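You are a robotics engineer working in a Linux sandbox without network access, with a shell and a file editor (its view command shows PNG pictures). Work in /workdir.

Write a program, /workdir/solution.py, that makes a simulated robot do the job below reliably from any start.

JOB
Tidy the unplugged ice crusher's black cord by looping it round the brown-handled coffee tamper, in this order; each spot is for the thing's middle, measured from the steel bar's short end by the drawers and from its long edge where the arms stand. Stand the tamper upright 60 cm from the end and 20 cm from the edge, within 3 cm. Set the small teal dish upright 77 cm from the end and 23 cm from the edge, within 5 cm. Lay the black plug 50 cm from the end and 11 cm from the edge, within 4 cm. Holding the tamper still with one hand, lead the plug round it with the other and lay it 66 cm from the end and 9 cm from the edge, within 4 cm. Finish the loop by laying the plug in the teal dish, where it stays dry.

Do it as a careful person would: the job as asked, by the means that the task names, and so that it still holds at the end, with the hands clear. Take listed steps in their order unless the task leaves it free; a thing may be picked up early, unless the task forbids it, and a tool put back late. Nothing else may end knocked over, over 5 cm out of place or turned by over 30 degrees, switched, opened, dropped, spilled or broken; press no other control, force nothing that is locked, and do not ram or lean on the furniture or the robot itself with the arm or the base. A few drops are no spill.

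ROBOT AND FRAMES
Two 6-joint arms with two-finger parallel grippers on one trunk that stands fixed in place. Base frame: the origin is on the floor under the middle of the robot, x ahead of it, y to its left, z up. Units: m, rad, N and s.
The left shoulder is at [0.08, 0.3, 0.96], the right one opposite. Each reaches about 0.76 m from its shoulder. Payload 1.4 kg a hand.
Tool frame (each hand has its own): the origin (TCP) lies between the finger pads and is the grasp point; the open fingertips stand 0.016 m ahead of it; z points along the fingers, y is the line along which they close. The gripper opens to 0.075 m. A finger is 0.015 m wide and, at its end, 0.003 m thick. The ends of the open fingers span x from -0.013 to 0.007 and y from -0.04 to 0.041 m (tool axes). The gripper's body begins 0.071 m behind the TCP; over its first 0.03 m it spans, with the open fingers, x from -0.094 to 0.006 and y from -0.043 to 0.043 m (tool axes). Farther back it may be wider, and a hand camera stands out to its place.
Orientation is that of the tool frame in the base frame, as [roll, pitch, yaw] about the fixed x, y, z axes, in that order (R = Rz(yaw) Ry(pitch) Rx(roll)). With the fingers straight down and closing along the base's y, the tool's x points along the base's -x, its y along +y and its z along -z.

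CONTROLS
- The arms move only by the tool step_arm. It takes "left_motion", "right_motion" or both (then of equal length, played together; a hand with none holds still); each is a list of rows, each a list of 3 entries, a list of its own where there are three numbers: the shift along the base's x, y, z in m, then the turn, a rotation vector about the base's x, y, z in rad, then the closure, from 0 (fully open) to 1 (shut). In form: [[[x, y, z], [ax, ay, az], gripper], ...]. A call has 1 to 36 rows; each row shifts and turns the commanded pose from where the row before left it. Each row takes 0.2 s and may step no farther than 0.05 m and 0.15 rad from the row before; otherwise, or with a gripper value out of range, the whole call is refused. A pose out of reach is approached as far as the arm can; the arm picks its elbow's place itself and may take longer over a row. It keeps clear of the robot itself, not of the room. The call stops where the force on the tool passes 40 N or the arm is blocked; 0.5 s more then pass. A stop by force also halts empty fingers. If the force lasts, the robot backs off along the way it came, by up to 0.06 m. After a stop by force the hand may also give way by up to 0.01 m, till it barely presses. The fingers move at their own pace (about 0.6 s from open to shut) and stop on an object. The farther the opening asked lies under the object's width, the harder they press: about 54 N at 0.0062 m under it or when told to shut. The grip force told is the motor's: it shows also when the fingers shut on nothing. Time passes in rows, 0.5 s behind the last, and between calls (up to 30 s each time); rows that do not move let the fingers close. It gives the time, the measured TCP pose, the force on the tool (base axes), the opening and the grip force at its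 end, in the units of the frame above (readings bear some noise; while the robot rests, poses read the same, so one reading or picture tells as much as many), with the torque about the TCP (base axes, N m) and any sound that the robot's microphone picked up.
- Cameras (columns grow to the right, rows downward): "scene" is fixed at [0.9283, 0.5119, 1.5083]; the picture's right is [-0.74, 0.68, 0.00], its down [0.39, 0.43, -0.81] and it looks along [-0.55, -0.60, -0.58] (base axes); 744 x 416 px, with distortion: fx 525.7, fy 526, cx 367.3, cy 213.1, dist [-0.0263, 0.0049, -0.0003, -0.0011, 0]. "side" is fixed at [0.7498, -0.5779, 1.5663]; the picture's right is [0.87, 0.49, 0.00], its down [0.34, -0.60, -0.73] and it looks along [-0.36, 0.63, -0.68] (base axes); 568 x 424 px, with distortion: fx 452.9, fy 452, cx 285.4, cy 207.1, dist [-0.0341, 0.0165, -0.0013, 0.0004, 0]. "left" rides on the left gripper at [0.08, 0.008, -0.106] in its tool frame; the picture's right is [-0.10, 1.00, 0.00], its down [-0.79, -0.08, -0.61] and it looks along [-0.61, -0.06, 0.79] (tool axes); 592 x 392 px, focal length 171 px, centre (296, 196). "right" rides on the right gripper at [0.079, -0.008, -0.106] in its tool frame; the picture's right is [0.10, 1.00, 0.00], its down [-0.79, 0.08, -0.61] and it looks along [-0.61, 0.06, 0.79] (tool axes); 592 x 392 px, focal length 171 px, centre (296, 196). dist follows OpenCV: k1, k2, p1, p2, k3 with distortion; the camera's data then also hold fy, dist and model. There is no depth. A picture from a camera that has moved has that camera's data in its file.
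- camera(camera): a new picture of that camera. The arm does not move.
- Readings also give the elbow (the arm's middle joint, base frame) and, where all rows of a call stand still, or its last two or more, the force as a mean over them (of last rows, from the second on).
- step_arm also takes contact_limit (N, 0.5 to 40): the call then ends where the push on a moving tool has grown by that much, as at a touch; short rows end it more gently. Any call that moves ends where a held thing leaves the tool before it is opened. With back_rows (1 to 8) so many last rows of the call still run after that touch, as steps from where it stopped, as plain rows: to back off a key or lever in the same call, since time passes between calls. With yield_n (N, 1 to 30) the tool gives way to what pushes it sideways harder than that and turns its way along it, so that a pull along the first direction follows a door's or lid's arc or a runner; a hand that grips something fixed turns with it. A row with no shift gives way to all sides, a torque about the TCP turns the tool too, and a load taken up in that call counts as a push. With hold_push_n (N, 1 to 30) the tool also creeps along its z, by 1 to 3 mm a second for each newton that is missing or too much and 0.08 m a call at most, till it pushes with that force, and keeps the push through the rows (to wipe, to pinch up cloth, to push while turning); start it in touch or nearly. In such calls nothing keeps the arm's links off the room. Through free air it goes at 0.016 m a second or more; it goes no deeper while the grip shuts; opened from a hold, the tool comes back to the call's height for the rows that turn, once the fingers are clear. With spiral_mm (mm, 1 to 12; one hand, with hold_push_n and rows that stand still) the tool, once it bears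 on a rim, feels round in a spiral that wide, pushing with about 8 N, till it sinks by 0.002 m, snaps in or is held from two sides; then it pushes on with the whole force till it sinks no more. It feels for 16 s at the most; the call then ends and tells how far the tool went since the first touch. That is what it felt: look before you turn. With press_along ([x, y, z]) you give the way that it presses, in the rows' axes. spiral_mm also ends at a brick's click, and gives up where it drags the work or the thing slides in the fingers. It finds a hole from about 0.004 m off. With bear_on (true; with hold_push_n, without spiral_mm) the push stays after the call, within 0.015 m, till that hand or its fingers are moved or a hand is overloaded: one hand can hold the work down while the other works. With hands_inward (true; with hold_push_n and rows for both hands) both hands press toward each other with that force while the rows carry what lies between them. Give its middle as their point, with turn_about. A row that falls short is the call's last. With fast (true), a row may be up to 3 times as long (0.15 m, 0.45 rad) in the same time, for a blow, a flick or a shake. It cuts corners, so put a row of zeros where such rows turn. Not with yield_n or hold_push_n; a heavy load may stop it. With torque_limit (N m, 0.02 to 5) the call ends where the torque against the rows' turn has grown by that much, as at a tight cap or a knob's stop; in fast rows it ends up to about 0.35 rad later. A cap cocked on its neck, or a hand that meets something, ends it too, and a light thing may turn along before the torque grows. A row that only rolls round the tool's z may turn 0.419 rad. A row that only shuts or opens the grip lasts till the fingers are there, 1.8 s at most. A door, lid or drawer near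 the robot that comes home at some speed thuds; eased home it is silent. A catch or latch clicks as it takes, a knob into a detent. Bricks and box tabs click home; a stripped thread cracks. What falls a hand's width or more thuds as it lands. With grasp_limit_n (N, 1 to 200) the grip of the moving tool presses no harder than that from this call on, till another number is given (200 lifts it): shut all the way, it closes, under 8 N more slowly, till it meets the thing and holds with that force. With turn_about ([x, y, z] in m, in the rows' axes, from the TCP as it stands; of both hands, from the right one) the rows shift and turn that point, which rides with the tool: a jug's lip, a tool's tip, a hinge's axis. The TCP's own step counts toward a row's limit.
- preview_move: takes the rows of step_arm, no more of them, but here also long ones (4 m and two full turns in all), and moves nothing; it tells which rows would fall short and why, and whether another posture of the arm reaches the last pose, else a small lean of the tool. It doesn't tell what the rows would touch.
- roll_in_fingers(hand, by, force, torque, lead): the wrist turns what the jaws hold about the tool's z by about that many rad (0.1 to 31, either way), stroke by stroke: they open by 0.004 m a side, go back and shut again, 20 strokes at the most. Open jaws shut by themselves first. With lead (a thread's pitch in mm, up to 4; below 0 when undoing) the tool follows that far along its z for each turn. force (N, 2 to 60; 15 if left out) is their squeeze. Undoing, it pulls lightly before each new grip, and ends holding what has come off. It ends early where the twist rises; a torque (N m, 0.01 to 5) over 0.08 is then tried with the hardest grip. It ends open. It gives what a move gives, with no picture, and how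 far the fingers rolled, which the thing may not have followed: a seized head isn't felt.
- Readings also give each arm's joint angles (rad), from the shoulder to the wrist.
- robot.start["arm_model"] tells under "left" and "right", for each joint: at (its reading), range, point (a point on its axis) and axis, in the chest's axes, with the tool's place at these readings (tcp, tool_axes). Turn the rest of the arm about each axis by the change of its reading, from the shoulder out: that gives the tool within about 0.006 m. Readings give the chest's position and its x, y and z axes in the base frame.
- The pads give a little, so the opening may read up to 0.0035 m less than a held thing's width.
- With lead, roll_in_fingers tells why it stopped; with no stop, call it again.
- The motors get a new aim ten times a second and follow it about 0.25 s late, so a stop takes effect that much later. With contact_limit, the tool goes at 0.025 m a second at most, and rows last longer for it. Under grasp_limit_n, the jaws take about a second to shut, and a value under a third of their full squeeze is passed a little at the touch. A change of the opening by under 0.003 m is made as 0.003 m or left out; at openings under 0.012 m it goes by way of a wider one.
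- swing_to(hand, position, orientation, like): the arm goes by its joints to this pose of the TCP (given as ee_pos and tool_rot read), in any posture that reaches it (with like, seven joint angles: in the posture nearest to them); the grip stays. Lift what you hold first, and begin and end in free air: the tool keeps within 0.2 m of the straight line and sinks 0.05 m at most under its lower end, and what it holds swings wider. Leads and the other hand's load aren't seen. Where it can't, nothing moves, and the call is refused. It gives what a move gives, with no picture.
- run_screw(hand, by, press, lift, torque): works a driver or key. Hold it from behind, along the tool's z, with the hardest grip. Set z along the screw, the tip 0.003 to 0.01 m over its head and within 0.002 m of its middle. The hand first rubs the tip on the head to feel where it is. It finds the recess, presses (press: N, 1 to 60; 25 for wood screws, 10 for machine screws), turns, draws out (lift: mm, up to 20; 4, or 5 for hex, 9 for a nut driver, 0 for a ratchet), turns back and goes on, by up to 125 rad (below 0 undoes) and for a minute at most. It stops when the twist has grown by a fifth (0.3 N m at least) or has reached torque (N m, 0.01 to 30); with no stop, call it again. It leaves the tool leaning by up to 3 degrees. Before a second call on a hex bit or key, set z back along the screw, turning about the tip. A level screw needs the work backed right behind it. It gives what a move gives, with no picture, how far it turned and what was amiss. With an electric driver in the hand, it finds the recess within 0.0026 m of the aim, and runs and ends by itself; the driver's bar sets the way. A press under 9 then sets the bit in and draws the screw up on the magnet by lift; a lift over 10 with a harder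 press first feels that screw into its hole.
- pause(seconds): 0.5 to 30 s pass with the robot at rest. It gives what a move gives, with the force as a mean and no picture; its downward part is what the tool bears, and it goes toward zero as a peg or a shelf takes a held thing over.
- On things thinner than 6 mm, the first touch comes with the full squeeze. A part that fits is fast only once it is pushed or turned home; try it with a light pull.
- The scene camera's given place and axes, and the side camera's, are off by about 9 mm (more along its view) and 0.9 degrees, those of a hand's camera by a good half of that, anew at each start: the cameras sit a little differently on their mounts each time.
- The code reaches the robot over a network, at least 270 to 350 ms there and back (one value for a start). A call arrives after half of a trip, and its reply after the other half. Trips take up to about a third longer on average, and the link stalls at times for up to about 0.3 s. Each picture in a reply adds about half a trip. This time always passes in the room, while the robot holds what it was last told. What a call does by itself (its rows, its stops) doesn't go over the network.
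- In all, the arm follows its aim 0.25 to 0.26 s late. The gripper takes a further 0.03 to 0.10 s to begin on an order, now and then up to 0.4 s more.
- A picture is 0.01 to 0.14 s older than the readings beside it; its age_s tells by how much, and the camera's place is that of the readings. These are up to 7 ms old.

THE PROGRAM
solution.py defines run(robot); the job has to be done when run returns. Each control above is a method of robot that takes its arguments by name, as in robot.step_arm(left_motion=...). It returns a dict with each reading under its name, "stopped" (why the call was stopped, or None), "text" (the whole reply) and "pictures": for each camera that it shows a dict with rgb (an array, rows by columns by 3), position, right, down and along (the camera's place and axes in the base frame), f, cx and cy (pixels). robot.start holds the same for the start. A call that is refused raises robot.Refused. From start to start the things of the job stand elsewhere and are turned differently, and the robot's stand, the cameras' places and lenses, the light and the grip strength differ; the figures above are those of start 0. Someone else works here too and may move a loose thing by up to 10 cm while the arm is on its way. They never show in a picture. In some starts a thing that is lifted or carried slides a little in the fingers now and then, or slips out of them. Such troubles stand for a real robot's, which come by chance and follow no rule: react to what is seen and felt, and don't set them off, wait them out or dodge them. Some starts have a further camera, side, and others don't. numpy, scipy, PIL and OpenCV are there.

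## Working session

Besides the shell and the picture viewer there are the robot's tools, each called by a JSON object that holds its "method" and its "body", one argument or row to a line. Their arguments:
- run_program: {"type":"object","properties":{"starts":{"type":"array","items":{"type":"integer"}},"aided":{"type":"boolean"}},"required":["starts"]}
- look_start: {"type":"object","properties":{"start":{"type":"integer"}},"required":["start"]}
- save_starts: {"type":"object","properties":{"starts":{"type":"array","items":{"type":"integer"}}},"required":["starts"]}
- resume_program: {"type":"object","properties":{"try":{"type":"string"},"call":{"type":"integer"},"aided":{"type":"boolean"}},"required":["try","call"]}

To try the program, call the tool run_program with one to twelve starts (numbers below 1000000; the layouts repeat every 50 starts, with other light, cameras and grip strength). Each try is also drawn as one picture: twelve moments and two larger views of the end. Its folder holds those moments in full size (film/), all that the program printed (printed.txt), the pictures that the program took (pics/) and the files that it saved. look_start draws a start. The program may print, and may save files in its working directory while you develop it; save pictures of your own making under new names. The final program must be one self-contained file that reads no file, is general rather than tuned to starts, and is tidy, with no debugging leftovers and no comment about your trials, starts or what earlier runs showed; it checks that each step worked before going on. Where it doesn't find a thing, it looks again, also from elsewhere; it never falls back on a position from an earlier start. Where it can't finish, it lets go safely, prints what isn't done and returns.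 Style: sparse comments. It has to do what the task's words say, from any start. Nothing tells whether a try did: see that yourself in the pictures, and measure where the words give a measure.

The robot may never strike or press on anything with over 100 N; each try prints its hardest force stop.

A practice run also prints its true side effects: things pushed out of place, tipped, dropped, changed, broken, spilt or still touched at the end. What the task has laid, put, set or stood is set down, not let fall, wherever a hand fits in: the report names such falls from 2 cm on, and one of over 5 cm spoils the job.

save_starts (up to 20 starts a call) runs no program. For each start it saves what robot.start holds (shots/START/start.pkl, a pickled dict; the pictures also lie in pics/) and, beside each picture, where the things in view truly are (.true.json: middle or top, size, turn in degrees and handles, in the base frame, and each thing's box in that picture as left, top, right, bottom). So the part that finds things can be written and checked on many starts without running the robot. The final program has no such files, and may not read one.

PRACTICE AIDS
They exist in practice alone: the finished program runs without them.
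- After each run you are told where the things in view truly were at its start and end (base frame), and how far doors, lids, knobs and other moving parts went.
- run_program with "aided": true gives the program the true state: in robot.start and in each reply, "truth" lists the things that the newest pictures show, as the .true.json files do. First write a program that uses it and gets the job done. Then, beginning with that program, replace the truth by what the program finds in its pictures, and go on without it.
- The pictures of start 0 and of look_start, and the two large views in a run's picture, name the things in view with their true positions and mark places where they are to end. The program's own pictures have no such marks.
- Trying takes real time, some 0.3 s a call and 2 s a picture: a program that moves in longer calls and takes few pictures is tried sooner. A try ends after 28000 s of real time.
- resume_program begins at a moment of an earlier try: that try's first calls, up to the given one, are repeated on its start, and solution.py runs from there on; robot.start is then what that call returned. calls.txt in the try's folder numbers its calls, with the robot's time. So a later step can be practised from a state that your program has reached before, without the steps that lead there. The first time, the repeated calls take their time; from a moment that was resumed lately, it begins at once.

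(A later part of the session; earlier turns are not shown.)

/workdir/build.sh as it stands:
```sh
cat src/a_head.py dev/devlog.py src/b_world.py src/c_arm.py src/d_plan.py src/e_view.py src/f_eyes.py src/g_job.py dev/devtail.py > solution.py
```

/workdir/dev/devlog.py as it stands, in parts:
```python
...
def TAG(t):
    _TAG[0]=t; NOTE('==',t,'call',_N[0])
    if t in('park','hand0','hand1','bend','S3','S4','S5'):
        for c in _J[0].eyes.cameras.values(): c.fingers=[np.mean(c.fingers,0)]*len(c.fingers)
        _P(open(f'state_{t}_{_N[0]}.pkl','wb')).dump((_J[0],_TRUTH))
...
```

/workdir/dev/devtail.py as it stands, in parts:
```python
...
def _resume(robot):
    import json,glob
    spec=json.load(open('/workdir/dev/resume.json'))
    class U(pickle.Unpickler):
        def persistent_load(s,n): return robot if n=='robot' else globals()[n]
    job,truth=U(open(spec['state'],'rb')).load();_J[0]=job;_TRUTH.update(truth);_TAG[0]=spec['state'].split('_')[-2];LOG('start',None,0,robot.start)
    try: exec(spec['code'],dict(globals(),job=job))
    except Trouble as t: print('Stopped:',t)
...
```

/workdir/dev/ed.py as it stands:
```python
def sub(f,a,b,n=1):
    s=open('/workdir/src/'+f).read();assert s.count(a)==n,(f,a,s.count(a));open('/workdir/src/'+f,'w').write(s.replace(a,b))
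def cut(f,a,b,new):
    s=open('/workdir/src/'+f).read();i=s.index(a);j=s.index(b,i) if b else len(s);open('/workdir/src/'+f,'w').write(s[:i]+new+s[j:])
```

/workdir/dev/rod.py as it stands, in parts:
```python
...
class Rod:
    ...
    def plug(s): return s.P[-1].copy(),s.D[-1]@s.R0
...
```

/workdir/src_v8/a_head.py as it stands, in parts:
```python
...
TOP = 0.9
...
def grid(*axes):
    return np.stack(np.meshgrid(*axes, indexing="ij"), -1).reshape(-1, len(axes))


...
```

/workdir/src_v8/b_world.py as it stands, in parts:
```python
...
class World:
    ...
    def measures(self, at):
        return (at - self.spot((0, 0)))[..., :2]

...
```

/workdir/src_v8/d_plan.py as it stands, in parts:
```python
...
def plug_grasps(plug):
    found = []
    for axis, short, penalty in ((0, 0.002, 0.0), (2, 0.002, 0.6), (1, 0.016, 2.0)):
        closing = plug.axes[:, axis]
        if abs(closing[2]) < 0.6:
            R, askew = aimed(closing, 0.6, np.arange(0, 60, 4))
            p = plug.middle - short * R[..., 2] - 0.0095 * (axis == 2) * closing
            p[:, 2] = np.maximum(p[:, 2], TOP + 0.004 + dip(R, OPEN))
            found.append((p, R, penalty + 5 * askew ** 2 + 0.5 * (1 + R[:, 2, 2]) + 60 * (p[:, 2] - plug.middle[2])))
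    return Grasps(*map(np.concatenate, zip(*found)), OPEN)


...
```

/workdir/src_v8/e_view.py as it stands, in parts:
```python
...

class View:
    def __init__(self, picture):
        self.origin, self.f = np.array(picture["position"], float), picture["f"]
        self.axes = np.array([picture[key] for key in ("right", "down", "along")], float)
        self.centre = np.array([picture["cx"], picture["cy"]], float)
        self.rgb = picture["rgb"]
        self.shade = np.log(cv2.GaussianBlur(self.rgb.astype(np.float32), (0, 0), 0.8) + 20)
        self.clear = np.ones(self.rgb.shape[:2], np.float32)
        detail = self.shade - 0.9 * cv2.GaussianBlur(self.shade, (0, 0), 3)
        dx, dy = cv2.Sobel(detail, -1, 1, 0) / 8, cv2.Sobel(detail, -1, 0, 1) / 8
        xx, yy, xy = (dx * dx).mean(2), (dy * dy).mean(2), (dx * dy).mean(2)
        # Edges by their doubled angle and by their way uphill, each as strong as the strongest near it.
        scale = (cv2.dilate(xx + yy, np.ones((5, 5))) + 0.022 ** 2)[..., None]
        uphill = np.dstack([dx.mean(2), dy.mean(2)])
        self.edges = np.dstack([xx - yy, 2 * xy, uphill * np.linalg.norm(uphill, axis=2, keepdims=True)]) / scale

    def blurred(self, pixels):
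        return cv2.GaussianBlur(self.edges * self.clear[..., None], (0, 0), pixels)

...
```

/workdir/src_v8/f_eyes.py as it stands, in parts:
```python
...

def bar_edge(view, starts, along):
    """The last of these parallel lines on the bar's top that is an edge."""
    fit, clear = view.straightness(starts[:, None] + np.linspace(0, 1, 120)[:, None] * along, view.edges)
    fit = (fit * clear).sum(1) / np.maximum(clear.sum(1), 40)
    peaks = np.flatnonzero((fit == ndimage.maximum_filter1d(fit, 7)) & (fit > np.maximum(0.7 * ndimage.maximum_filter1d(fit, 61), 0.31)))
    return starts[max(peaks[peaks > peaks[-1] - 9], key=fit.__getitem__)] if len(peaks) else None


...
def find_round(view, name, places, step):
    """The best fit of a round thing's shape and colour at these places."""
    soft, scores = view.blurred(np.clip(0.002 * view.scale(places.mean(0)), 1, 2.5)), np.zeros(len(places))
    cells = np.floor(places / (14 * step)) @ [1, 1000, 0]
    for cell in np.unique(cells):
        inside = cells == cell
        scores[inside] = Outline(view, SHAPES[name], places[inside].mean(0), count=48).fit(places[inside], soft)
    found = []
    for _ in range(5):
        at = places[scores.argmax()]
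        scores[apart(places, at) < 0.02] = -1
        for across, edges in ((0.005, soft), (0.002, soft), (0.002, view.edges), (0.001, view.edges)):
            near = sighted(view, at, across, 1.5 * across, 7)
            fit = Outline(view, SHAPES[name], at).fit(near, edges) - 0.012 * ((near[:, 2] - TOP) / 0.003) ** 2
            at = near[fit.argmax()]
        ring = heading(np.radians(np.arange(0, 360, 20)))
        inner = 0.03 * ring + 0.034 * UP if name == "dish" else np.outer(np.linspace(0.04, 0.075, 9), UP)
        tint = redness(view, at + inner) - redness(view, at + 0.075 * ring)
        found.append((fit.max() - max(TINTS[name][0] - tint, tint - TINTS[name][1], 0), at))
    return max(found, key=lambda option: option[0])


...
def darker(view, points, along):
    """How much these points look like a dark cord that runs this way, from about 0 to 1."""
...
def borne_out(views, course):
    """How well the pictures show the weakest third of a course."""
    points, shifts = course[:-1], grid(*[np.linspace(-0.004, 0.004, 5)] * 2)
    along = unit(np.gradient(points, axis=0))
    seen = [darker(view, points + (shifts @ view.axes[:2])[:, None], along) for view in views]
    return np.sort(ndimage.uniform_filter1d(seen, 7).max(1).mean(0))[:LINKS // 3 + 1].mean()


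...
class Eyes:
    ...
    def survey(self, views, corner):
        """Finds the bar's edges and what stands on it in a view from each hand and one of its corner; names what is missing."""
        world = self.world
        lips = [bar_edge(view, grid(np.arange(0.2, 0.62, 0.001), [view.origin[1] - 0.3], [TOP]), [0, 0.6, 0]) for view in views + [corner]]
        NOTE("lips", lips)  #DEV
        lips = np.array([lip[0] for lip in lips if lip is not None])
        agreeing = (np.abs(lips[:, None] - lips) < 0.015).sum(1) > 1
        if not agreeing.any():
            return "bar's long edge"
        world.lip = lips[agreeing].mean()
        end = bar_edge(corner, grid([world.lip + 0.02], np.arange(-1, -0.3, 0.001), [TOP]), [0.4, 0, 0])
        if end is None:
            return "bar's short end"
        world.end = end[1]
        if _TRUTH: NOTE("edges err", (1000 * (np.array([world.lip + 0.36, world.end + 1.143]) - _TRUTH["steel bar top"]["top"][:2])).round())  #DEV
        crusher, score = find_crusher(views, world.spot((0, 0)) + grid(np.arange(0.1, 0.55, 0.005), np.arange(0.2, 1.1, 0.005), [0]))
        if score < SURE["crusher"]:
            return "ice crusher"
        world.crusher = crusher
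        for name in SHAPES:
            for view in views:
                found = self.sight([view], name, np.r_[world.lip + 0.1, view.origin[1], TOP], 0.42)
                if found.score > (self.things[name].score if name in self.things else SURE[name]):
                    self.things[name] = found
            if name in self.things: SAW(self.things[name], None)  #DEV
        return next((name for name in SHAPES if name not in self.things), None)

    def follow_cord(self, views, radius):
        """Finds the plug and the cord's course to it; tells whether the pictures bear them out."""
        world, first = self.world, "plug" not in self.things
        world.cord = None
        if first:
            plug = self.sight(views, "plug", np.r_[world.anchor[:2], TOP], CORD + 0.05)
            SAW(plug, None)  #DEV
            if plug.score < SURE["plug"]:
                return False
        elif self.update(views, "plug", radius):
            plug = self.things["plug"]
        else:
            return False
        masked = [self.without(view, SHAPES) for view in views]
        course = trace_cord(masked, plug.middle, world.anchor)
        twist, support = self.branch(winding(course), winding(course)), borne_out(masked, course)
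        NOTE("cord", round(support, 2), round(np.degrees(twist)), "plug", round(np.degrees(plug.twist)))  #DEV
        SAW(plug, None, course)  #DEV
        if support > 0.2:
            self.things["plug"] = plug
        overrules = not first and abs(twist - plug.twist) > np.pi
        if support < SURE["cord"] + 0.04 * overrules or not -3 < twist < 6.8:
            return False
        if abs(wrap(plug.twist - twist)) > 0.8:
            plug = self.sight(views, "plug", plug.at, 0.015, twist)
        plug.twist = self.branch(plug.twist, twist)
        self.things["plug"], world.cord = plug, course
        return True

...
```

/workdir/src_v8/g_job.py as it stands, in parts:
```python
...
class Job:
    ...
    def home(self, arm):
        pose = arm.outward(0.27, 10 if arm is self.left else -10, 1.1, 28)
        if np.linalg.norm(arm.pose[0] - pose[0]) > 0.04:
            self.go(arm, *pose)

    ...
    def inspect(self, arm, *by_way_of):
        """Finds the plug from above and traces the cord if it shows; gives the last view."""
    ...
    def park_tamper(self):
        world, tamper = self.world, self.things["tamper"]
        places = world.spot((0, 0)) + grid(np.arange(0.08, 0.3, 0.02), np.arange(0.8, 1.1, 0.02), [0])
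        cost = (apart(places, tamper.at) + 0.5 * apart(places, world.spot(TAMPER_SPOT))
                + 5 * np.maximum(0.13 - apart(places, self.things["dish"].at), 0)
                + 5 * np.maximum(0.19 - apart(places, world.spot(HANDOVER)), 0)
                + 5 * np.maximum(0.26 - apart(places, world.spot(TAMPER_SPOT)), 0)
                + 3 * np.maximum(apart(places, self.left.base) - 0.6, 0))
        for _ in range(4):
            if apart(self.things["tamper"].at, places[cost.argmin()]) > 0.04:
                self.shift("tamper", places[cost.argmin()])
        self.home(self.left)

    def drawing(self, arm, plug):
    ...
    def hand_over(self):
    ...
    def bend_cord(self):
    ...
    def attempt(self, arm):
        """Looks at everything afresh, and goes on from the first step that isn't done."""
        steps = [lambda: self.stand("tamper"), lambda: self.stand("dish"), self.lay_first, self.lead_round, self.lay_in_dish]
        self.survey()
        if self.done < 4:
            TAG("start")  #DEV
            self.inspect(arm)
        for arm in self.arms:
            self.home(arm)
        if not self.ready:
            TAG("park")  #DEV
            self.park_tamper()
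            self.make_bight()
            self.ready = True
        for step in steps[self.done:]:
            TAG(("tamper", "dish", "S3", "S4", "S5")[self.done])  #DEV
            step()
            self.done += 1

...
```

```bash
cd /workdir && cat > /tmp/e.py <<'EOF'
import sys;sys.path.insert(0,'/workdir/dev')
from ed import *
cut('e_view.py','        detail = self.shade - 0.9','    def blurred','''        self.edges = edge_field(self.shade - 0.9 * cv2.GaussianBlur(self.shade, (0, 0), 3))

''')
sub('e_view.py','class View:','''def edge_field(image):
    """Edges by their doubled angle and by their way uphill, each as strong as the strongest near it."""
    dx, dy = cv2.Sobel(image, -1, 1, 0) / 8, cv2.Sobel(image, -1, 0, 1) / 8
    xx, yy, xy = (dx * dx).mean(2), (dy * dy).mean(2), (dx * dy).mean(2)
    scale = (cv2.dilate(xx + yy, np.ones((5, 5))) + 0.022 ** 2)[..., None]
    uphill = np.dstack([dx.mean(2), dy.mean(2)])
    return np.dstack([xx - yy, 2 * xy, uphill * np.linalg.norm(uphill, axis=2, keepdims=True)]) / scale


class View:''')
sub('f_eyes.py','def bar_edge(view, starts, along):','def bar_edge(view, edges, starts, along):')
sub('f_eyes.py','[:, None] * along, view.edges)','[:, None] * along, edges)')
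sub('f_eyes.py','''[bar_edge(view, grid(np.arange(0.2, 0.62, 0.001), [view.origin[1] - 0.3], [TOP]), [0, 0.6, 0]) for view in views + [corner]]''',
'''[bar_edge(view, view.edges, grid(np.arange(0.2, 0.62, 0.001), [view.origin[1] - 0.3], [TOP]), [0, 0.6, 0])
                for view in views + [corner]]''')
sub('f_eyes.py','bar_edge(corner, grid(','bar_edge(corner, edge_field(corner.shade), grid(')
sub('f_eyes.py','''    seen = [darker(view, points + (shifts @ view.axes[:2])[:, None], along) for view in views]
''','''    doubled_back = ((distance.cdist(points, points) < 0.01) & (along @ along.T < -0.7)).any(1)
    seen = [darker(view, points + (shifts @ view.axes[:2])[:, None], along) * ~doubled_back for view in views]
''')
sub('f_eyes.py','''        if support > 0.2:
''','''        if support > 0.2 + 2 * max(0.38 - plug.score, 0):
''')
sub('g_job.py','''        for _ in range(4):
            self.hand_over()
            TAG("bend")  #DEV
            self.bend_cord()
''','''        for _ in range(5):
            self.hand_over()
            TAG("bend")  #DEV
            try:
                self.bend_cord()
            except NoMove:
                self.home(self.left)
                continue
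''')
sub('g_job.py','''        self.survey()
        if self.done < 4:
            TAG("start")  #DEV
            self.inspect(arm)
''','''        last_seen = [self.world.measures(self.things["plug"].at)] if "plug" in self.things else []
        self.survey()
        if self.done < 4:
            TAG("start")  #DEV
            self.inspect(arm, *last_seen)
''')
EOF
python3 /tmp/e.py && sh build.sh && ls runs | tail -12; for r in 041_start249 041_start260; do echo == $r; sh dev/n.sh $r | sed -n '/== S4/,/== S5/p' | cut -c1-130; done
```

```text
040_start241
040_start242
040_start243
040_start244
041_start242
041_start247
041_start248
041_start249
041_start250
041_start260
041_start263
041_start267
== 041_start249
== S4 call 222
hold gap 0.04 [ 0.211 -0.736 -0.643]
hold gap 0.04 [ 0.223 -0.778 -0.588]
hold gap 0.042 [ 0.176 -0.83  -0.53 ]
plan tamper left 1.862 tilt 50.0 y [0.961 0.276 0.   ]
saw 57 tamper 0.47 [207 596] was [204 599]  err [ 3. -3.]
aim [0.078 0.664]
twists [-50. -50. -60. -60. -60. -60.] lean [0. 0. 0. 0. 0. 0.] 1.668
plan plug right 1.668 tilt 40.0 y [0.551 0.588 0.592]
saw 59 plug 0.54 [106 492] was [106 492] -50 err [1. 2.]
saw 61 plug 0.45 [112 515] was [106 492] -62 err [-0.  1.]
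twists [-62. -62. -62. -62. -52. -52.] lean [0. 0. 0. 0. 0. 0.] 1.814
plan plug right 1.814 tilt 36.0 y [-0.632 -0.511 -0.583]
saw 62 plug 0.42 [111 516] was [112 515] -45 err [-2.  2.]
saw 65 plug 0.35 [ 78 664] was [ 81 666] -75 err [ 1. -1.]
S4 [ 78 664] th -75 true [ 78 650  19]
saw 68 plug 0.49 [ 82 668] was [ 78 664] -81 err [5. 3.]
cord 0.68 -84 plug -81
saw 68 plug 0.49 [ 82 668] was None -81 err [5. 3.]
S4 [ 82 668] th -81 true [ 78 650  19]
saw 68 tamper 0.41 [208 601] was [207 596]  err [3. 2.]
saw 68 dish 0.05 [228 775] was [228 775]  err [-2.  1.]
saw 70 dish 0.52 [231 779] was [228 775]  err [2. 5.]
wrap 186.0 0.095
== S5 call 273
== 041_start260
== S4 call 189
hold gap 0.04 [ 0.321 -0.883 -0.342]
hold gap 0.037 [ 0.382 -0.858 -0.342]
hold gap 0.042 [ 0.321 -0.883 -0.342]
plan tamper left 3.101 tilt 70.0 y [0.914 0.407 0.   ]
saw 46 tamper 0.37 [205 596] was [207 590]  err [1. 3.]
aim [0.07  0.653]
twists [-57. -57. -57. -47. -47. -47.] lean [0. 0. 0. 0. 0. 0.] 2.685
plan plug right 2.685 tilt 48.0 y [0.619 0.569 0.541]
saw 48 plug 0.42 [117 485] was [120 478] -60 err [1. 2.]
saw 50 plug 0.37 [134 499] was [117 485] -65 err [5. 1.]
twists [-65. -65. -65. -55. -55. -55.] lean [0. 0. 0. 0. 0. 0.] 2.741
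plan plug right 2.741 tilt 36.0 y [-0.743 -0.324 -0.585]
saw 51 plug 0.5 [134 495] was [134 499] -55 err [ 4. -3.]
saw 53 plug 0.44 [143 504] was [134 495] -66 err [ 4. -6.]
twists [-66. -66. -66. -66. -66. -66.] lean [0. 0. 0. 0. 0. 0.] 2.943
plan plug right 2.943 tilt 56.0 y [-0.386  0.906  0.176]
saw 54 plug 0.44 [141 510] was [143 504] -71 err [ 2. -0.]
saw 57 plug 0.47 [ 85 655] was [ 73 655] -88 err [4. 1.]
S4 [ 85 655] th -88 true [ 80 658  18]
saw 60 plug 0.5 [ 83 653] was [ 85 655] -87 err [ 2. -1.]
cord 0.64 -84 plug -87
saw 60 plug 0.5 [ 83 653] was None -87 err [ 2. -1.]
S4 [ 83 653] th -87 true [ 80 658  18]
saw 60 tamper 0.4 [206 591] was [205 596]  err [ 2. -1.]
saw 60 dish 0.56 [227 781] was [221 785]  err [-0. -1.]
wrap 180.0 0.082
== S5 call 250
```

```bash
cd /workdir && cat > dev/s30.py <<'EOF'
import glob,re,sys,numpy as np
rows=[]
for f in sorted(sum((glob.glob(f'/workdir/runs/{a}*/notes.txt') for a in sys.argv[1:]),[])):
    tag='';plan=None
    for l in open(f):
        if l.startswith('=='): tag=l.split()[1]
        m=re.match(r'plan plug (\w+) \S+ tilt (\S+) y \[(.*)\]',l)
        if m: plan=(m[1],float(m[2]),abs(float(m[3].split()[2])))
        m=re.match(r'  step (\w+) 3 t .* w (\S+) (\S+)',l)
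        if m and plan and m[1]==plan[0] and float(m[3])>30:
            rows.append((f.split('/')[-2][-3:],tag,*plan,float(m[2])));plan=None
print(len(rows))
for lo,hi in((0,.1),(.1,.2),(.2,.3),(.3,.4),(.4,.5),(.5,.7)):
    r=[x for x in rows if lo<=x[4]<hi];print(lo,hi,len(r),'miss',[(x[0],x[1],int(x[3])) for x in r if x[5]<.014])
EOF
python3 dev/s30.py 02[6-9] 03[0-5] 04
```

```text
345
0 0.1 87 miss [('196', 'hand0', 44)]
0.1 0.2 76 miss [('295', 'hand0', 48)]
0.2 0.3 81 miss [('154', 'hand0', 52), ('204', 'hand0', 52), ('295', 'hand2', 48), ('296', 'S3', 16)]
0.3 0.4 49 miss [('295', 'hand1', 48), ('231', 'S4', 20)]
0.4 0.5 27 miss [('250', 'bend', 24)]
0.5 0.7 19 miss [('203', 'hand0', 36), ('232', 'hand0', 44), ('249', 'S4', 40), ('260', 'S4', 48), ('260', 'S4', 36)]
```

```bash
cd /workdir && cat dev/zc.py | head -30; python3 dev/zc.py 041_start260:48-54
```

```text
# zc.py RUN:tags ... : hand views re-aimed at the plug, upright
from pp import *
ims=[];S=int(os.environ.get('S',256));R=float(os.environ.get('R',.16));N=int(os.environ.get('N',99))
for a in sys.argv[1:]:
    run,_,flt=a.partition(':');run=os.path.basename(glob.glob(f'/workdir/runs/*{run}')[-1]);n=0
    L=pickle.load(open(f'/workdir/runs/{run}/log.pkl','rb'));C=pickle.load(open(f'/workdir/runs/{run}/cal.pkl','rb'));at=None
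    ks=[k for p in flt.split(',') if p[:1].isdigit() for k in range(int(p.split('-')[0]),int(p.split('-')[-1])+1)]
    for k,e in enumerate(L):
        t=[t for t in e[1].get('truth') or [] if t['name']=='ice crusher plug']
        s=[s for s in C.get(k,{}).get('saw',[]) if s['name']=='plug' and s['score']>.3]
        at=np.array(t[0]['centre']) if t else s[-1]['at']+.02*UP if s else at
        if k not in C or at is None or not(k in ks or e[0] in flt.split(',')): continue
        n+=1
        if n>N: break
        p=next(iter(e[1]['pictures'].values()));v=C[k];w=View(dict(p,position=v['origin'],right=v['axes'][0],down=v['axes'][1],along=v['axes'][2]))
        d=np.linalg.norm(at-w.origin);ray=(at-w.origin)/d;side=unit(np.cross(ray,unit(UP+[.7,0,0])));dn=np.cross(ray,side);r=min(R,.7*d)
        g=grid(np.linspace(-r*.75,r*.75,S*3//4),np.linspace(-r,r,S));q=w.project(at+g@np.array([dn,side])).reshape(-1,S,2).astype(np.float32)
        im=(255*(cv2.remap(p['rgb'],q,None,cv2.INTER_CUBIC)/255.)**.7).astype(np.uint8)
        if not os.environ.get('BARE'):
          for s in v['saw']:
            if s['course'] is not None:
                c=s['course']-w.origin;c=c*(d/(c@ray))[:,None]
                for x,y in zip(c@side,c@dn): cv2.circle(im,(int(S/2+x/r*S/2),int(S*3/8+y/r*S/2)),1,(255,0,255),-1)
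        cv2.putText(im,f"{run[9:]} {k} {e[0]}",(2,11),0,.4,(255,255,0),1);ims.append(im)
save('/workdir/view/m.png',tile(ims,1280//S))
```

View /workdir/view/m.png

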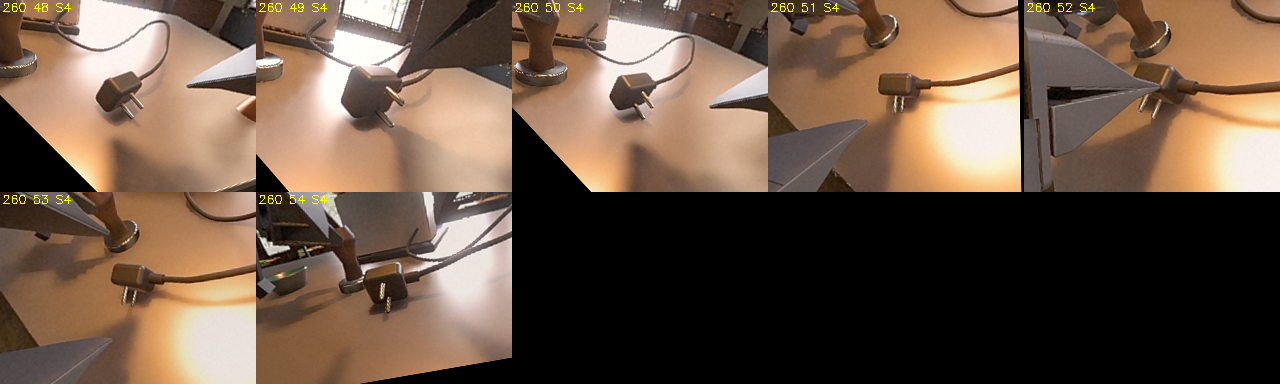

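```bash
cd /workdir && cat > /tmp/e.py <<'EOF'
import sys;sys.path.insert(0,'/workdir/dev')
from ed import *
sub('d_plan.py','''            found.append((p, R, penalty + 5 * askew ** 2 + 0.5 * (1 + R[:, 2, 2]) + 60 * (p[:, 2] - plug.middle[2])))
''','''            slant = 8 * np.maximum(np.abs(R[:, 2, 1]) - 0.36, 0)
            found.append((p, R, penalty + 5 * askew ** 2 + slant + 0.5 * (1 + R[:, 2, 2]) + 60 * (p[:, 2] - plug.middle[2])))
''')
EOF
python3 /tmp/e.py && sh build.sh && python3 -c "
import ast;ast.parse(open('solution.py').read())"
```

```text
(no output)
```

{"method": "run_program", "body": {
  "starts": [253,254,255,262,266,277,279,283],
  "aided": true
}}

```text
start 253: the program ran to its end; ended at 595 s after 316 calls; force stops 0; side effects: none; picture: runs/042_start253/film.png
truly, at the start (base frame, m): coffee tamper middle [0.522, 0.104, 0.944], turned -60.0 degrees; steel bar top top [0.78, 0.5, 0.9], turned -90.0 degrees; olive dish middle [0.646, 0.31, 0.918], turned 173.0 degrees; ice crusher plug middle [0.616, -0.18, 0.919], turned 54.0 degrees; copper jigger middle [0.5, -0.35, 0.943], turned 90.0 degrees; teaspoon middle [0.492, -0.225, 0.692], turned -78.0 degrees; spoon drawer middle [0.623, -0.35, 0.722], slid to 0.0 (shut 0.0, open 0.46); ice crusher cord middle [0.646, -0.174, 0.93]; juice cupboard door middle [0.41, 0.189, 0.474], turned to 0.0 degrees (shut 0.0, open 105.0)
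truly, at the end (base frame, m): coffee tamper middle [0.604, -0.054, 0.944], turned -61.0 degrees; steel bar top top [0.78, 0.5, 0.9], turned -90.0 degrees; olive dish middle [0.625, 0.115, 0.918], turned 162.0 degrees; ice crusher plug middle [0.63, 0.111, 0.936], turned 133.0 degrees; copper jigger middle [0.5, -0.35, 0.943], turned 90.0 degrees; lid middle [0.515, 0.288, 0.711], turned -92.0 degrees; ice crusher cord middle [0.602, -0.041, 0.926]
truly, parts that move: spoon drawer slides from 0 (shut) to 460 (open) mm: 0 at the start, 0 to 0 on the way, 0 at the end; juice cupboard door turns from 0 (shut) to 105 (open) degrees: 0 at the start, 0 to 0 on the way, 0 at the end; ice crusher hopper drawer slides from 0 (shut) to 170 (open) mm: 0 at the start, 0 to 0 on the way, 0 at the end; napkin drawer slides from 0 (shut) to 460 (open) mm: 0 at the start, 0 to 0 on the way, 0 at the end
start [209 463] th 326 true [211 463  19]
hand0 [170 504] th 291 true [174 511  18]
hand1 [ 52 713] th 93 true [ 52 714  18]
bend [ 96 579] th -38 true [ 95 581  27]
arch [203 600] 40
S3 [124 505] th -74 true [122 508  26]
S4 [ 85 668] th -93 true [ 80 658  26]
S5 [228 776] th -117 true [225 754  36] tamper [199 589] dish [220 758]

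start 254: the program ran to its end; ended at 507 s after 278 calls; force stops 0; side effects: none; picture: runs/042_start254/film.png
truly, at the start (base frame, m): coffee tamper middle [0.46, 0.002, 0.944], turned 57.0 degrees; steel bar top top [0.78, 0.4, 0.9], turned -90.0 degrees; olive dish middle [0.466, 0.233, 0.918], turned 33.0 degrees; ice crusher plug middle [0.698, -0.321, 0.919], turned 42.0 degrees; copper jigger middle [0.5, -0.45, 0.943], turned 90.0 degrees; spoon drawer middle [0.623, -0.45, 0.722], slid to 0.0 (shut 0.0, open 0.46); ice maker flap middle [0.391, 0.615, 0.671], turned to -0.0 degrees (shut 0.0, open 95.0); ice crusher cord middle [0.702, -0.291, 0.951]
truly, at the end (base frame, m): coffee tamper middle [0.608, -0.148, 0.944], turned 33.0 degrees; steel bar top top [0.78, 0.4, 0.9], turned -90.0 degrees; olive dish middle [0.627, 0.036, 0.918], turned 49.0 degrees; ice crusher plug middle [0.631, 0.03, 0.928], turned 73.0 degrees; copper jigger middle [0.5, -0.45, 0.943], turned 90.0 degrees; ice crusher cord middle [0.611, -0.127, 0.955]; lid middle [0.512, 0.278, 0.711], turned -89.0 degrees
truly, parts that move: spoon drawer slides from 0 (shut) to 460 (open) mm: 0 at the start, 0 to 0 on the way, 0 at the end; ice maker flap turns from 0 (shut) to 95 (open) degrees: -0 at the start, -0 to -0 on the way, -0 at the end; ice crusher hopper drawer slides from 0 (shut) to 170 (open) mm: 0 at the start, 0 to 0 on the way, 0 at the end; ice crusher switch turns from 0 (shut) to 44 (open) degrees: -0 at the start, -0 to -0 on the way, -0 at the end
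start [299 420] th -47 true [293 422  19]
hand0 [121 431] th 188 true [117 434  18]
hand1 [ 50 760] th 1 true [ 48 762  18]
bend [107 564] th -57 true [105 566  20]
arch [201 613] 88
S3 [112 502] th -41 true [107 506  23]
S4 [ 80 665] th -68 true [ 75 664  18]
S5 [230 780] th -117 true [226 773  28] tamper [203 595] dish [222 779]

start 255: the program ran to its end; ended at 665 s after 347 calls; force stops 0; side effects: none; picture: runs/042_start255/film.png
truly, at the start (base frame, m): coffee tamper middle [0.507, 0.002, 0.944], turned -143.0 degrees; steel bar top top [0.78, 0.45, 0.9], turned -90.0 degrees; olive dish middle [0.657, 0.281, 0.918], turned 51.0 degrees; ice crusher plug middle [0.652, -0.191, 0.919], turned 9.0 degrees; copper jigger middle [0.5, -0.4, 0.943], turned 90.0 degrees; ice crusher cord middle [0.63, -0.201, 0.923]; juice carton middle [0.512, 0.328, 0.596], turned -89.0 degrees; spoon drawer middle [0.623, -0.4, 0.722], slid to 0.0 (shut 0.0, open 0.46); ice maker flap middle [0.391, 0.665, 0.671], turned to -0.0 degrees (shut 0.0, open 95.0)
truly, at the end (base frame, m): coffee tamper middle [0.605, -0.094, 0.944], turned -144.0 degrees; steel bar top top [0.78, 0.45, 0.9], turned -90.0 degrees; olive dish middle [0.618, 0.091, 0.918], turned 36.0 degrees; ice crusher plug middle [0.617, 0.092, 0.927], turned -117.0 degrees; copper jigger middle [0.5, -0.4, 0.943], turned 90.0 degrees; ice crusher cord middle [0.624, -0.087, 0.947]
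truly, parts that move: spoon drawer slides from 0 (shut) to 460 (open) mm: 0 at the start, 0 to 0 on the way, 0 at the end; ice maker flap turns from 0 (shut) to 95 (open) degrees: -0 at the start, -0 to -0 on the way, -0 at the end; ice crusher hopper drawer slides from 0 (shut) to 170 (open) mm: 0 at the start, 0 to 0 on the way, 0 at the end
start [254 497] th 278 true [247 502  19]
Stopped: the plug is not to be seen where it can be taken
start [232 506] th 291 true [222 510  19]
hand0 [191 491] th 230 true [190 495  19]
hand1 [ 64 734] th 7 true [ 60 738  19]
bend [ 93 606] th -88 true [ 90 611  18]
arch [229 602] 80
S3 [115 492] th -64 true [112 498  18]
S4 [ 97 661] th -88 true [ 89 662  18]
S5 [223 785] th -109 true [212 785  27] tamper [200 599] dish [213 784]

start 262: the program ran to its end; ended at 466 s after 244 calls; force stops 0; side effects: none; picture: runs/042_start262/film.png
truly, at the start (base frame, m): coffee tamper middle [0.49, -0.011, 0.944], turned -141.0 degrees; steel bar top top [0.78, 0.45, 0.9], turned -90.0 degrees; olive dish middle [0.618, 0.172, 0.918], turned -47.0 degrees; ice crusher plug middle [0.659, -0.305, 0.919], turned 83.0 degrees; copper jigger middle [0.5, -0.4, 0.943], turned 90.0 degrees; juice carton middle [0.512, 0.328, 0.596], turned -89.0 degrees; spoon drawer middle [0.623, -0.4, 0.722], slid to 0.0 (shut 0.0, open 0.46); juice carton middle [0.515, 0.238, 0.596], turned -92.0 degrees; ice crusher cord middle [0.703, -0.234, 0.953]; ice maker flap middle [0.391, 0.665, 0.671], turned to -0.0 degrees (shut 0.0, open 95.0)
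truly, at the end (base frame, m): coffee tamper middle [0.607, -0.081, 0.944], turned -142.0 degrees; steel bar top top [0.78, 0.45, 0.9], turned -90.0 degrees; olive dish middle [0.633, 0.09, 0.918], turned -67.0 degrees; ice crusher plug middle [0.639, 0.074, 0.941], turned -37.0 degrees; copper jigger middle [0.5, -0.4, 0.943], turned 90.0 degrees; ice crusher cord middle [0.619, -0.055, 0.963]; lid middle [0.515, 0.238, 0.711], turned -92.0 degrees
truly, parts that move: spoon drawer slides from 0 (shut) to 460 (open) mm: 0 at the start, 0 to 0 on the way, 0 at the end; ice maker flap turns from 0 (shut) to 95 (open) degrees: -0 at the start, -0 to -0 on the way, -0 at the end; ice crusher hopper drawer slides from 0 (shut) to 170 (open) mm: 0 at the start, 0 to 0 on the way, 0 at the end; napkin drawer slides from 0 (shut) to 460 (open) mm: 0 at the start, 0 to 0 on the way, 0 at the end
start [253 376] th -11 true [254 388  19]
hand0 [ 95 735] th -107 true [ 94 746  20]
bend [ 84 576] th -88 true [ 86 586  19]
arch [223 616] 126
S3 [120 491] th -66 true [120 502  19]
S4 [ 97 663] th -93 true [ 99 676  19]
S5 [234 768] th -92 true [234 767  41] tamper [202 612] dish [228 783]

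start 266: the program ran to its end; ended at 858 s after 400 calls; force stops 0; side effects: none; picture: runs/042_start266/film.png
truly, at the start (base frame, m): coffee tamper middle [0.504, 0.114, 0.944], turned -2.0 degrees; steel bar top top [0.78, 0.4, 0.9], turned -90.0 degrees; olive dish middle [0.586, 0.256, 0.918], turned 60.0 degrees; ice crusher plug middle [0.634, -0.315, 0.921], turned 115.0 degrees; copper jigger middle [0.5, -0.45, 0.943], turned 90.0 degrees; juice carton middle [0.512, 0.278, 0.596], turned -89.0 degrees; juice carton middle [0.515, 0.188, 0.596], turned -92.0 degrees; ice maker flap middle [0.391, 0.615, 0.671], turned to -0.0 degrees (shut 0.0, open 95.0); spoon drawer middle [0.623, -0.45, 0.722], slid to 0.0 (shut 0.0, open 0.46); ice crusher cord middle [0.699, -0.23, 0.962]; juice carton middle [0.512, 0.071, 0.596], turned -93.0 degrees
truly, at the end (base frame, m): coffee tamper middle [0.607, -0.143, 0.944], turned -9.0 degrees; steel bar top top [0.78, 0.4, 0.9], turned -90.0 degrees; olive dish middle [0.63, 0.031, 0.918], turned 54.0 degrees; ice crusher plug middle [0.619, 0.027, 0.929], turned -57.0 degrees; copper jigger middle [0.5, -0.45, 0.943], turned 90.0 degrees; ice crusher cord middle [0.618, -0.095, 0.969]; lid middle [0.512, 0.278, 0.711], turned -89.0 degrees
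truly, parts that move: ice maker flap turns from 0 (shut) to 95 (open) degrees: -0 at the start, -0 to -0 on the way, -0 at the end; spoon drawer slides from 0 (shut) to 460 (open) mm: 0 at the start, 0 to 0 on the way, 0 at the end; ice crusher hopper drawer slides from 0 (shut) to 170 (open) mm: 0 at the start, 0 to 0 on the way, 0 at the end
start [228 425] th 22 true [229 428  21]
hand0 [130 563] th -42 true [132 569  20]
hand1 [136 566] th -44 true [139 572  20]
hand2 [125 600] th -51 true [129 602  20]
hand3 [104 714] th -80 true [ 99 712  21]
bend [ 83 585] th -115 true [ 86 589  20]
carry fell short
arch [231 632] 142
Stopped: the cord does not go round the tamper
S3 [125 514] th -117 true [127 516  21]
S4 [ 94 665] th -130 true [ 91 668  21]
S5 true [214 770  29] tamper [202 600] dish [225 774]

start 277: the program ran to its end; ended at 942 s after 431 calls; force stops 0; side effects: none; picture: runs/042_start277/film.png
truly, at the start (base frame, m): coffee tamper middle [0.447, -0.037, 0.944], turned -113.0 degrees; steel bar top top [0.73, 0.4, 0.9], turned -90.0 degrees; olive dish middle [0.488, 0.249, 0.918], turned -150.0 degrees; ice crusher plug middle [0.663, -0.346, 0.919], turned 46.0 degrees; copper jigger middle [0.45, -0.45, 0.943], turned 90.0 degrees; lid middle [0.465, 0.188, 0.711], turned -92.0 degrees; juice carton middle [0.462, 0.278, 0.596], turned -89.0 degrees; ice crusher cord middle [0.639, -0.324, 0.917]; spoon drawer middle [0.573, -0.45, 0.722], slid to 0.0 (shut 0.0, open 0.46); juice carton middle [0.465, 0.188, 0.596], turned -92.0 degrees; ice maker flap middle [0.341, 0.615, 0.671], turned to -0.0 degrees (shut 0.0, open 95.0); juice carton middle [0.462, 0.071, 0.596], turned -93.0 degrees
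truly, at the end (base frame, m): coffee tamper middle [0.548, -0.144, 0.944], turned -133.0 degrees; steel bar top top [0.73, 0.4, 0.9], turned -90.0 degrees; olive dish middle [0.586, 0.019, 0.918], turned -160.0 degrees; ice crusher plug middle [0.591, 0.01, 0.926], turned 0.0 degrees; copper jigger middle [0.45, -0.45, 0.943], turned 90.0 degrees; ice crusher cord middle [0.555, -0.138, 0.92]; teaspoon middle [0.442, -0.325, 0.692], turned -78.0 degrees
truly, parts that move: spoon drawer slides from 0 (shut) to 460 (open) mm: 0 at the start, 0 to 0 on the way, 0 at the end; ice maker flap turns from 0 (shut) to 95 (open) degrees: -0 at the start, -0 to -0 on the way, -0 at the end; ice crusher hopper drawer slides from 0 (shut) to 170 (open) mm: 0 at the start, 0 to 0 on the way, 0 at the end; ice crusher switch turns from 0 (shut) to 44 (open) degrees: -0 at the start, -0 to -0 on the way, -0 at the end; napkin drawer slides from 0 (shut) to 460 (open) mm: 0 at the start, 0 to 0 on the way, 0 at the end
start [313 394] th 316 true [308 397  19]
hand0 [160 478] th 246 true [168 473  19]
hand1 [ 77 713] th 81 true [ 80 714  19]
bend [ 55 591] th -16 true [ 58 592  21]
arch [202 614] 52
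missed S5 0.0
missed S5 0.0
missed S5 0.0
carry fell short
arch [178 594] 38
arch [197 607] 38
S3 [ 99 509] th -24 true [ 99 506  21]
S4 [ 85 666] th -54 true [ 84 666  21]
S5 true [236 753  26] tamper [193 599] dish [231 762]

start 279: the program ran to its end; ended at 477 s after 253 calls; force stops 0; side effects: none; picture: runs/042_start279/film.png
truly, at the start (base frame, m): coffee tamper middle [0.456, -0.019, 0.944], turned -100.0 degrees; steel bar top top [0.73, 0.45, 0.9], turned -90.0 degrees; olive dish middle [0.618, 0.289, 0.918], turned 30.0 degrees; ice crusher plug middle [0.6, -0.316, 0.921], turned 123.0 degrees; copper jigger middle [0.45, -0.4, 0.943], turned 90.0 degrees; spoon drawer middle [0.573, -0.4, 0.722], slid to 0.0 (shut 0.0, open 0.46); juice carton middle [0.462, 0.328, 0.596], turned -89.0 degrees; juice carton middle [0.465, 0.238, 0.596], turned -92.0 degrees; ice crusher cord middle [0.657, -0.192, 0.962]; juice carton middle [0.462, 0.121, 0.596], turned -93.0 degrees; ice maker flap middle [0.341, 0.665, 0.671], turned to -0.0 degrees (shut 0.0, open 95.0); juice cupboard door middle [0.36, 0.139, 0.474], turned to 0.0 degrees (shut 0.0, open 105.0)
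truly, at the end (base frame, m): coffee tamper middle [0.558, -0.094, 0.944], turned -100.0 degrees; steel bar top top [0.73, 0.45, 0.9], turned -90.0 degrees; olive dish middle [0.584, 0.103, 0.918], turned 16.0 degrees; ice crusher plug middle [0.585, 0.095, 0.926], turned -41.0 degrees; copper jigger middle [0.45, -0.4, 0.943], turned 90.0 degrees; ice crusher cord middle [0.567, -0.049, 0.973]; teaspoon middle [0.442, -0.275, 0.692], turned -78.0 degrees
truly, parts that move: spoon drawer slides from 0 (shut) to 460 (open) mm: 0 at the start, 0 to 0 on the way, 0 at the end; ice maker flap turns from 0 (shut) to 95 (open) degrees: -0 at the start, -0 to -0 on the way, -0 at the end; juice cupboard door turns from 0 (shut) to 105 (open) degrees: 0 at the start, 0 to 0 on the way, 0 at the end; ice crusher hopper drawer slides from 0 (shut) to 170 (open) mm: 0 at the start, 0 to 0 on the way, 0 at the end; napkin drawer slides from 0 (shut) to 460 (open) mm: 0 at the start, 0 to 0 on the way, 0 at the end
start [246 374] th 34 true [245 377  21]
hand0 [120 696] th -73 true [117 700  19]
bend [ 83 584] th -67 true [ 83 584  19]
arch [219 624] 96
S3 [104 482] th -31 true [104 484  21]
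S4 [ 84 663] th -95 true [ 80 665  19]
S5 [229 780] th -86 true [230 788  26] tamper [203 599] dish [229 796]

start 283: the program ran to its end; ended at 468 s after 252 calls; force stops 0; side effects: none; picture: runs/042_start283/film.png
truly, at the start (base frame, m): coffee tamper middle [0.461, 0.027, 0.944], turned 164.0 degrees; steel bar top top [0.78, 0.45, 0.9], turned -90.0 degrees; olive dish middle [0.544, 0.268, 0.918], turned 9.0 degrees; ice crusher plug middle [0.529, -0.307, 0.921], turned -132.0 degrees; copper jigger middle [0.5, -0.4, 0.943], turned 90.0 degrees; ice crusher cord middle [0.571, -0.16, 0.914]; spoon drawer middle [0.623, -0.4, 0.722], slid to 0.0 (shut 0.0, open 0.46); ice maker flap middle [0.391, 0.665, 0.671], turned to -0.0 degrees (shut 0.0, open 95.0)
truly, at the end (base frame, m): coffee tamper middle [0.602, -0.093, 0.944], turned 100.0 degrees; steel bar top top [0.78, 0.45, 0.9], turned -90.0 degrees; olive dish middle [0.633, 0.088, 0.918], turned 15.0 degrees; ice crusher plug middle [0.637, 0.08, 0.925], turned -48.0 degrees; copper jigger middle [0.5, -0.4, 0.943], turned 90.0 degrees; ice crusher cord middle [0.607, -0.09, 0.921]; lid middle [0.512, 0.328, 0.711], turned -89.0 degrees
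truly, parts that move: spoon drawer slides from 0 (shut) to 460 (open) mm: 0 at the start, 0 to 0 on the way, 0 at the end; ice maker flap turns from 0 (shut) to 95 (open) degrees: -0 at the start, -0 to -0 on the way, -0 at the end; ice crusher hopper drawer slides from 0 (shut) to 170 (open) mm: 0 at the start, 0 to 0 on the way, 0 at the end
start [122 385] th 138 true [124 386  21]
hand0 [ 47 759] th -52 true [ 47 759  16]
bend [ 85 607] th -113 true [ 85 609  16]
arch [210 594] 44
S3 [105 508] th -86 true [106 510  16]
S4 [ 83 675] th -104 true [ 85 674  21]
S5 [234 784] th -113 true [232 773  25] tamper [197 600] dish [228 781]
```

```bash
cd /workdir && cat dev/sc.py | head -20; S=426 python3 dev/sc.py 042_start254:S5 042_start255:S5 042_start262:S5 042_start266:S5 042_start277:S5 042_start279:S5 042_start253:S5
```

```text
# sc.py RUN[:tagfilter]... : enlarged crops round the cord from the scene pictures (and steep hand views with H=1)
from pp import *
ims=[];S=int(os.environ.get('S',210))
for a in sys.argv[1:]:
    run,_,flt=a.partition(':');run=glob.glob(f'/workdir/runs/*{run}')[-1]
    L=pickle.load(open(run+'/log.pkl','rb'));C=pickle.load(open(run+'/cal.pkl','rb'));c=None
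    for k,e in enumerate(L):
        for t in e[1].get('truth') or []:
            if t['name']=='steel bar top': c=np.array([t['top'][0]-.375,t['top'][1]-1.143,TOP])
    if c is None: c=np.array(json.load(open(run+'/origin.json'))+[TOP])
    for k,e in enumerate(L):
        if k==0 or flt and not any(e[0].startswith(f) or f==str(k) for f in flt.split(',')): continue
        cam,p=next(iter(e[1]['pictures'].items()))
        if cam=='scene' and not os.environ.get('H'):
            q=proj(p,c+[.18,.56,.03])[0];r=.27*p['f']/np.linalg.norm(c+[.18,.56,.03]-p['position'])
            im=cv2.warpAffine(p['rgb'],np.array([[S/r/2,0,S/2-q[0]*S/r/2],[0,S/r/2,S*.42-q[1]*S/r/2]]),(S,int(S*.84)),flags=cv2.INTER_CUBIC)
        elif cam!='scene' and os.environ.get('H') and k in C and (C[k]['origin'][2]>1.12 or str(k) in flt.split(',')):
            v=C[k];w=View(dict(p,position=v['origin'],right=v['axes'][0],down=v['axes'][1],along=v['axes'][2]))
            P=c+grid(np.linspace(.38,-.04,int(S*.76)),np.linspace(.85,.3,S),[.01]);im=View.sample(p['rgb'],w.project(P).reshape(-1,S,2))
        else: continue
```

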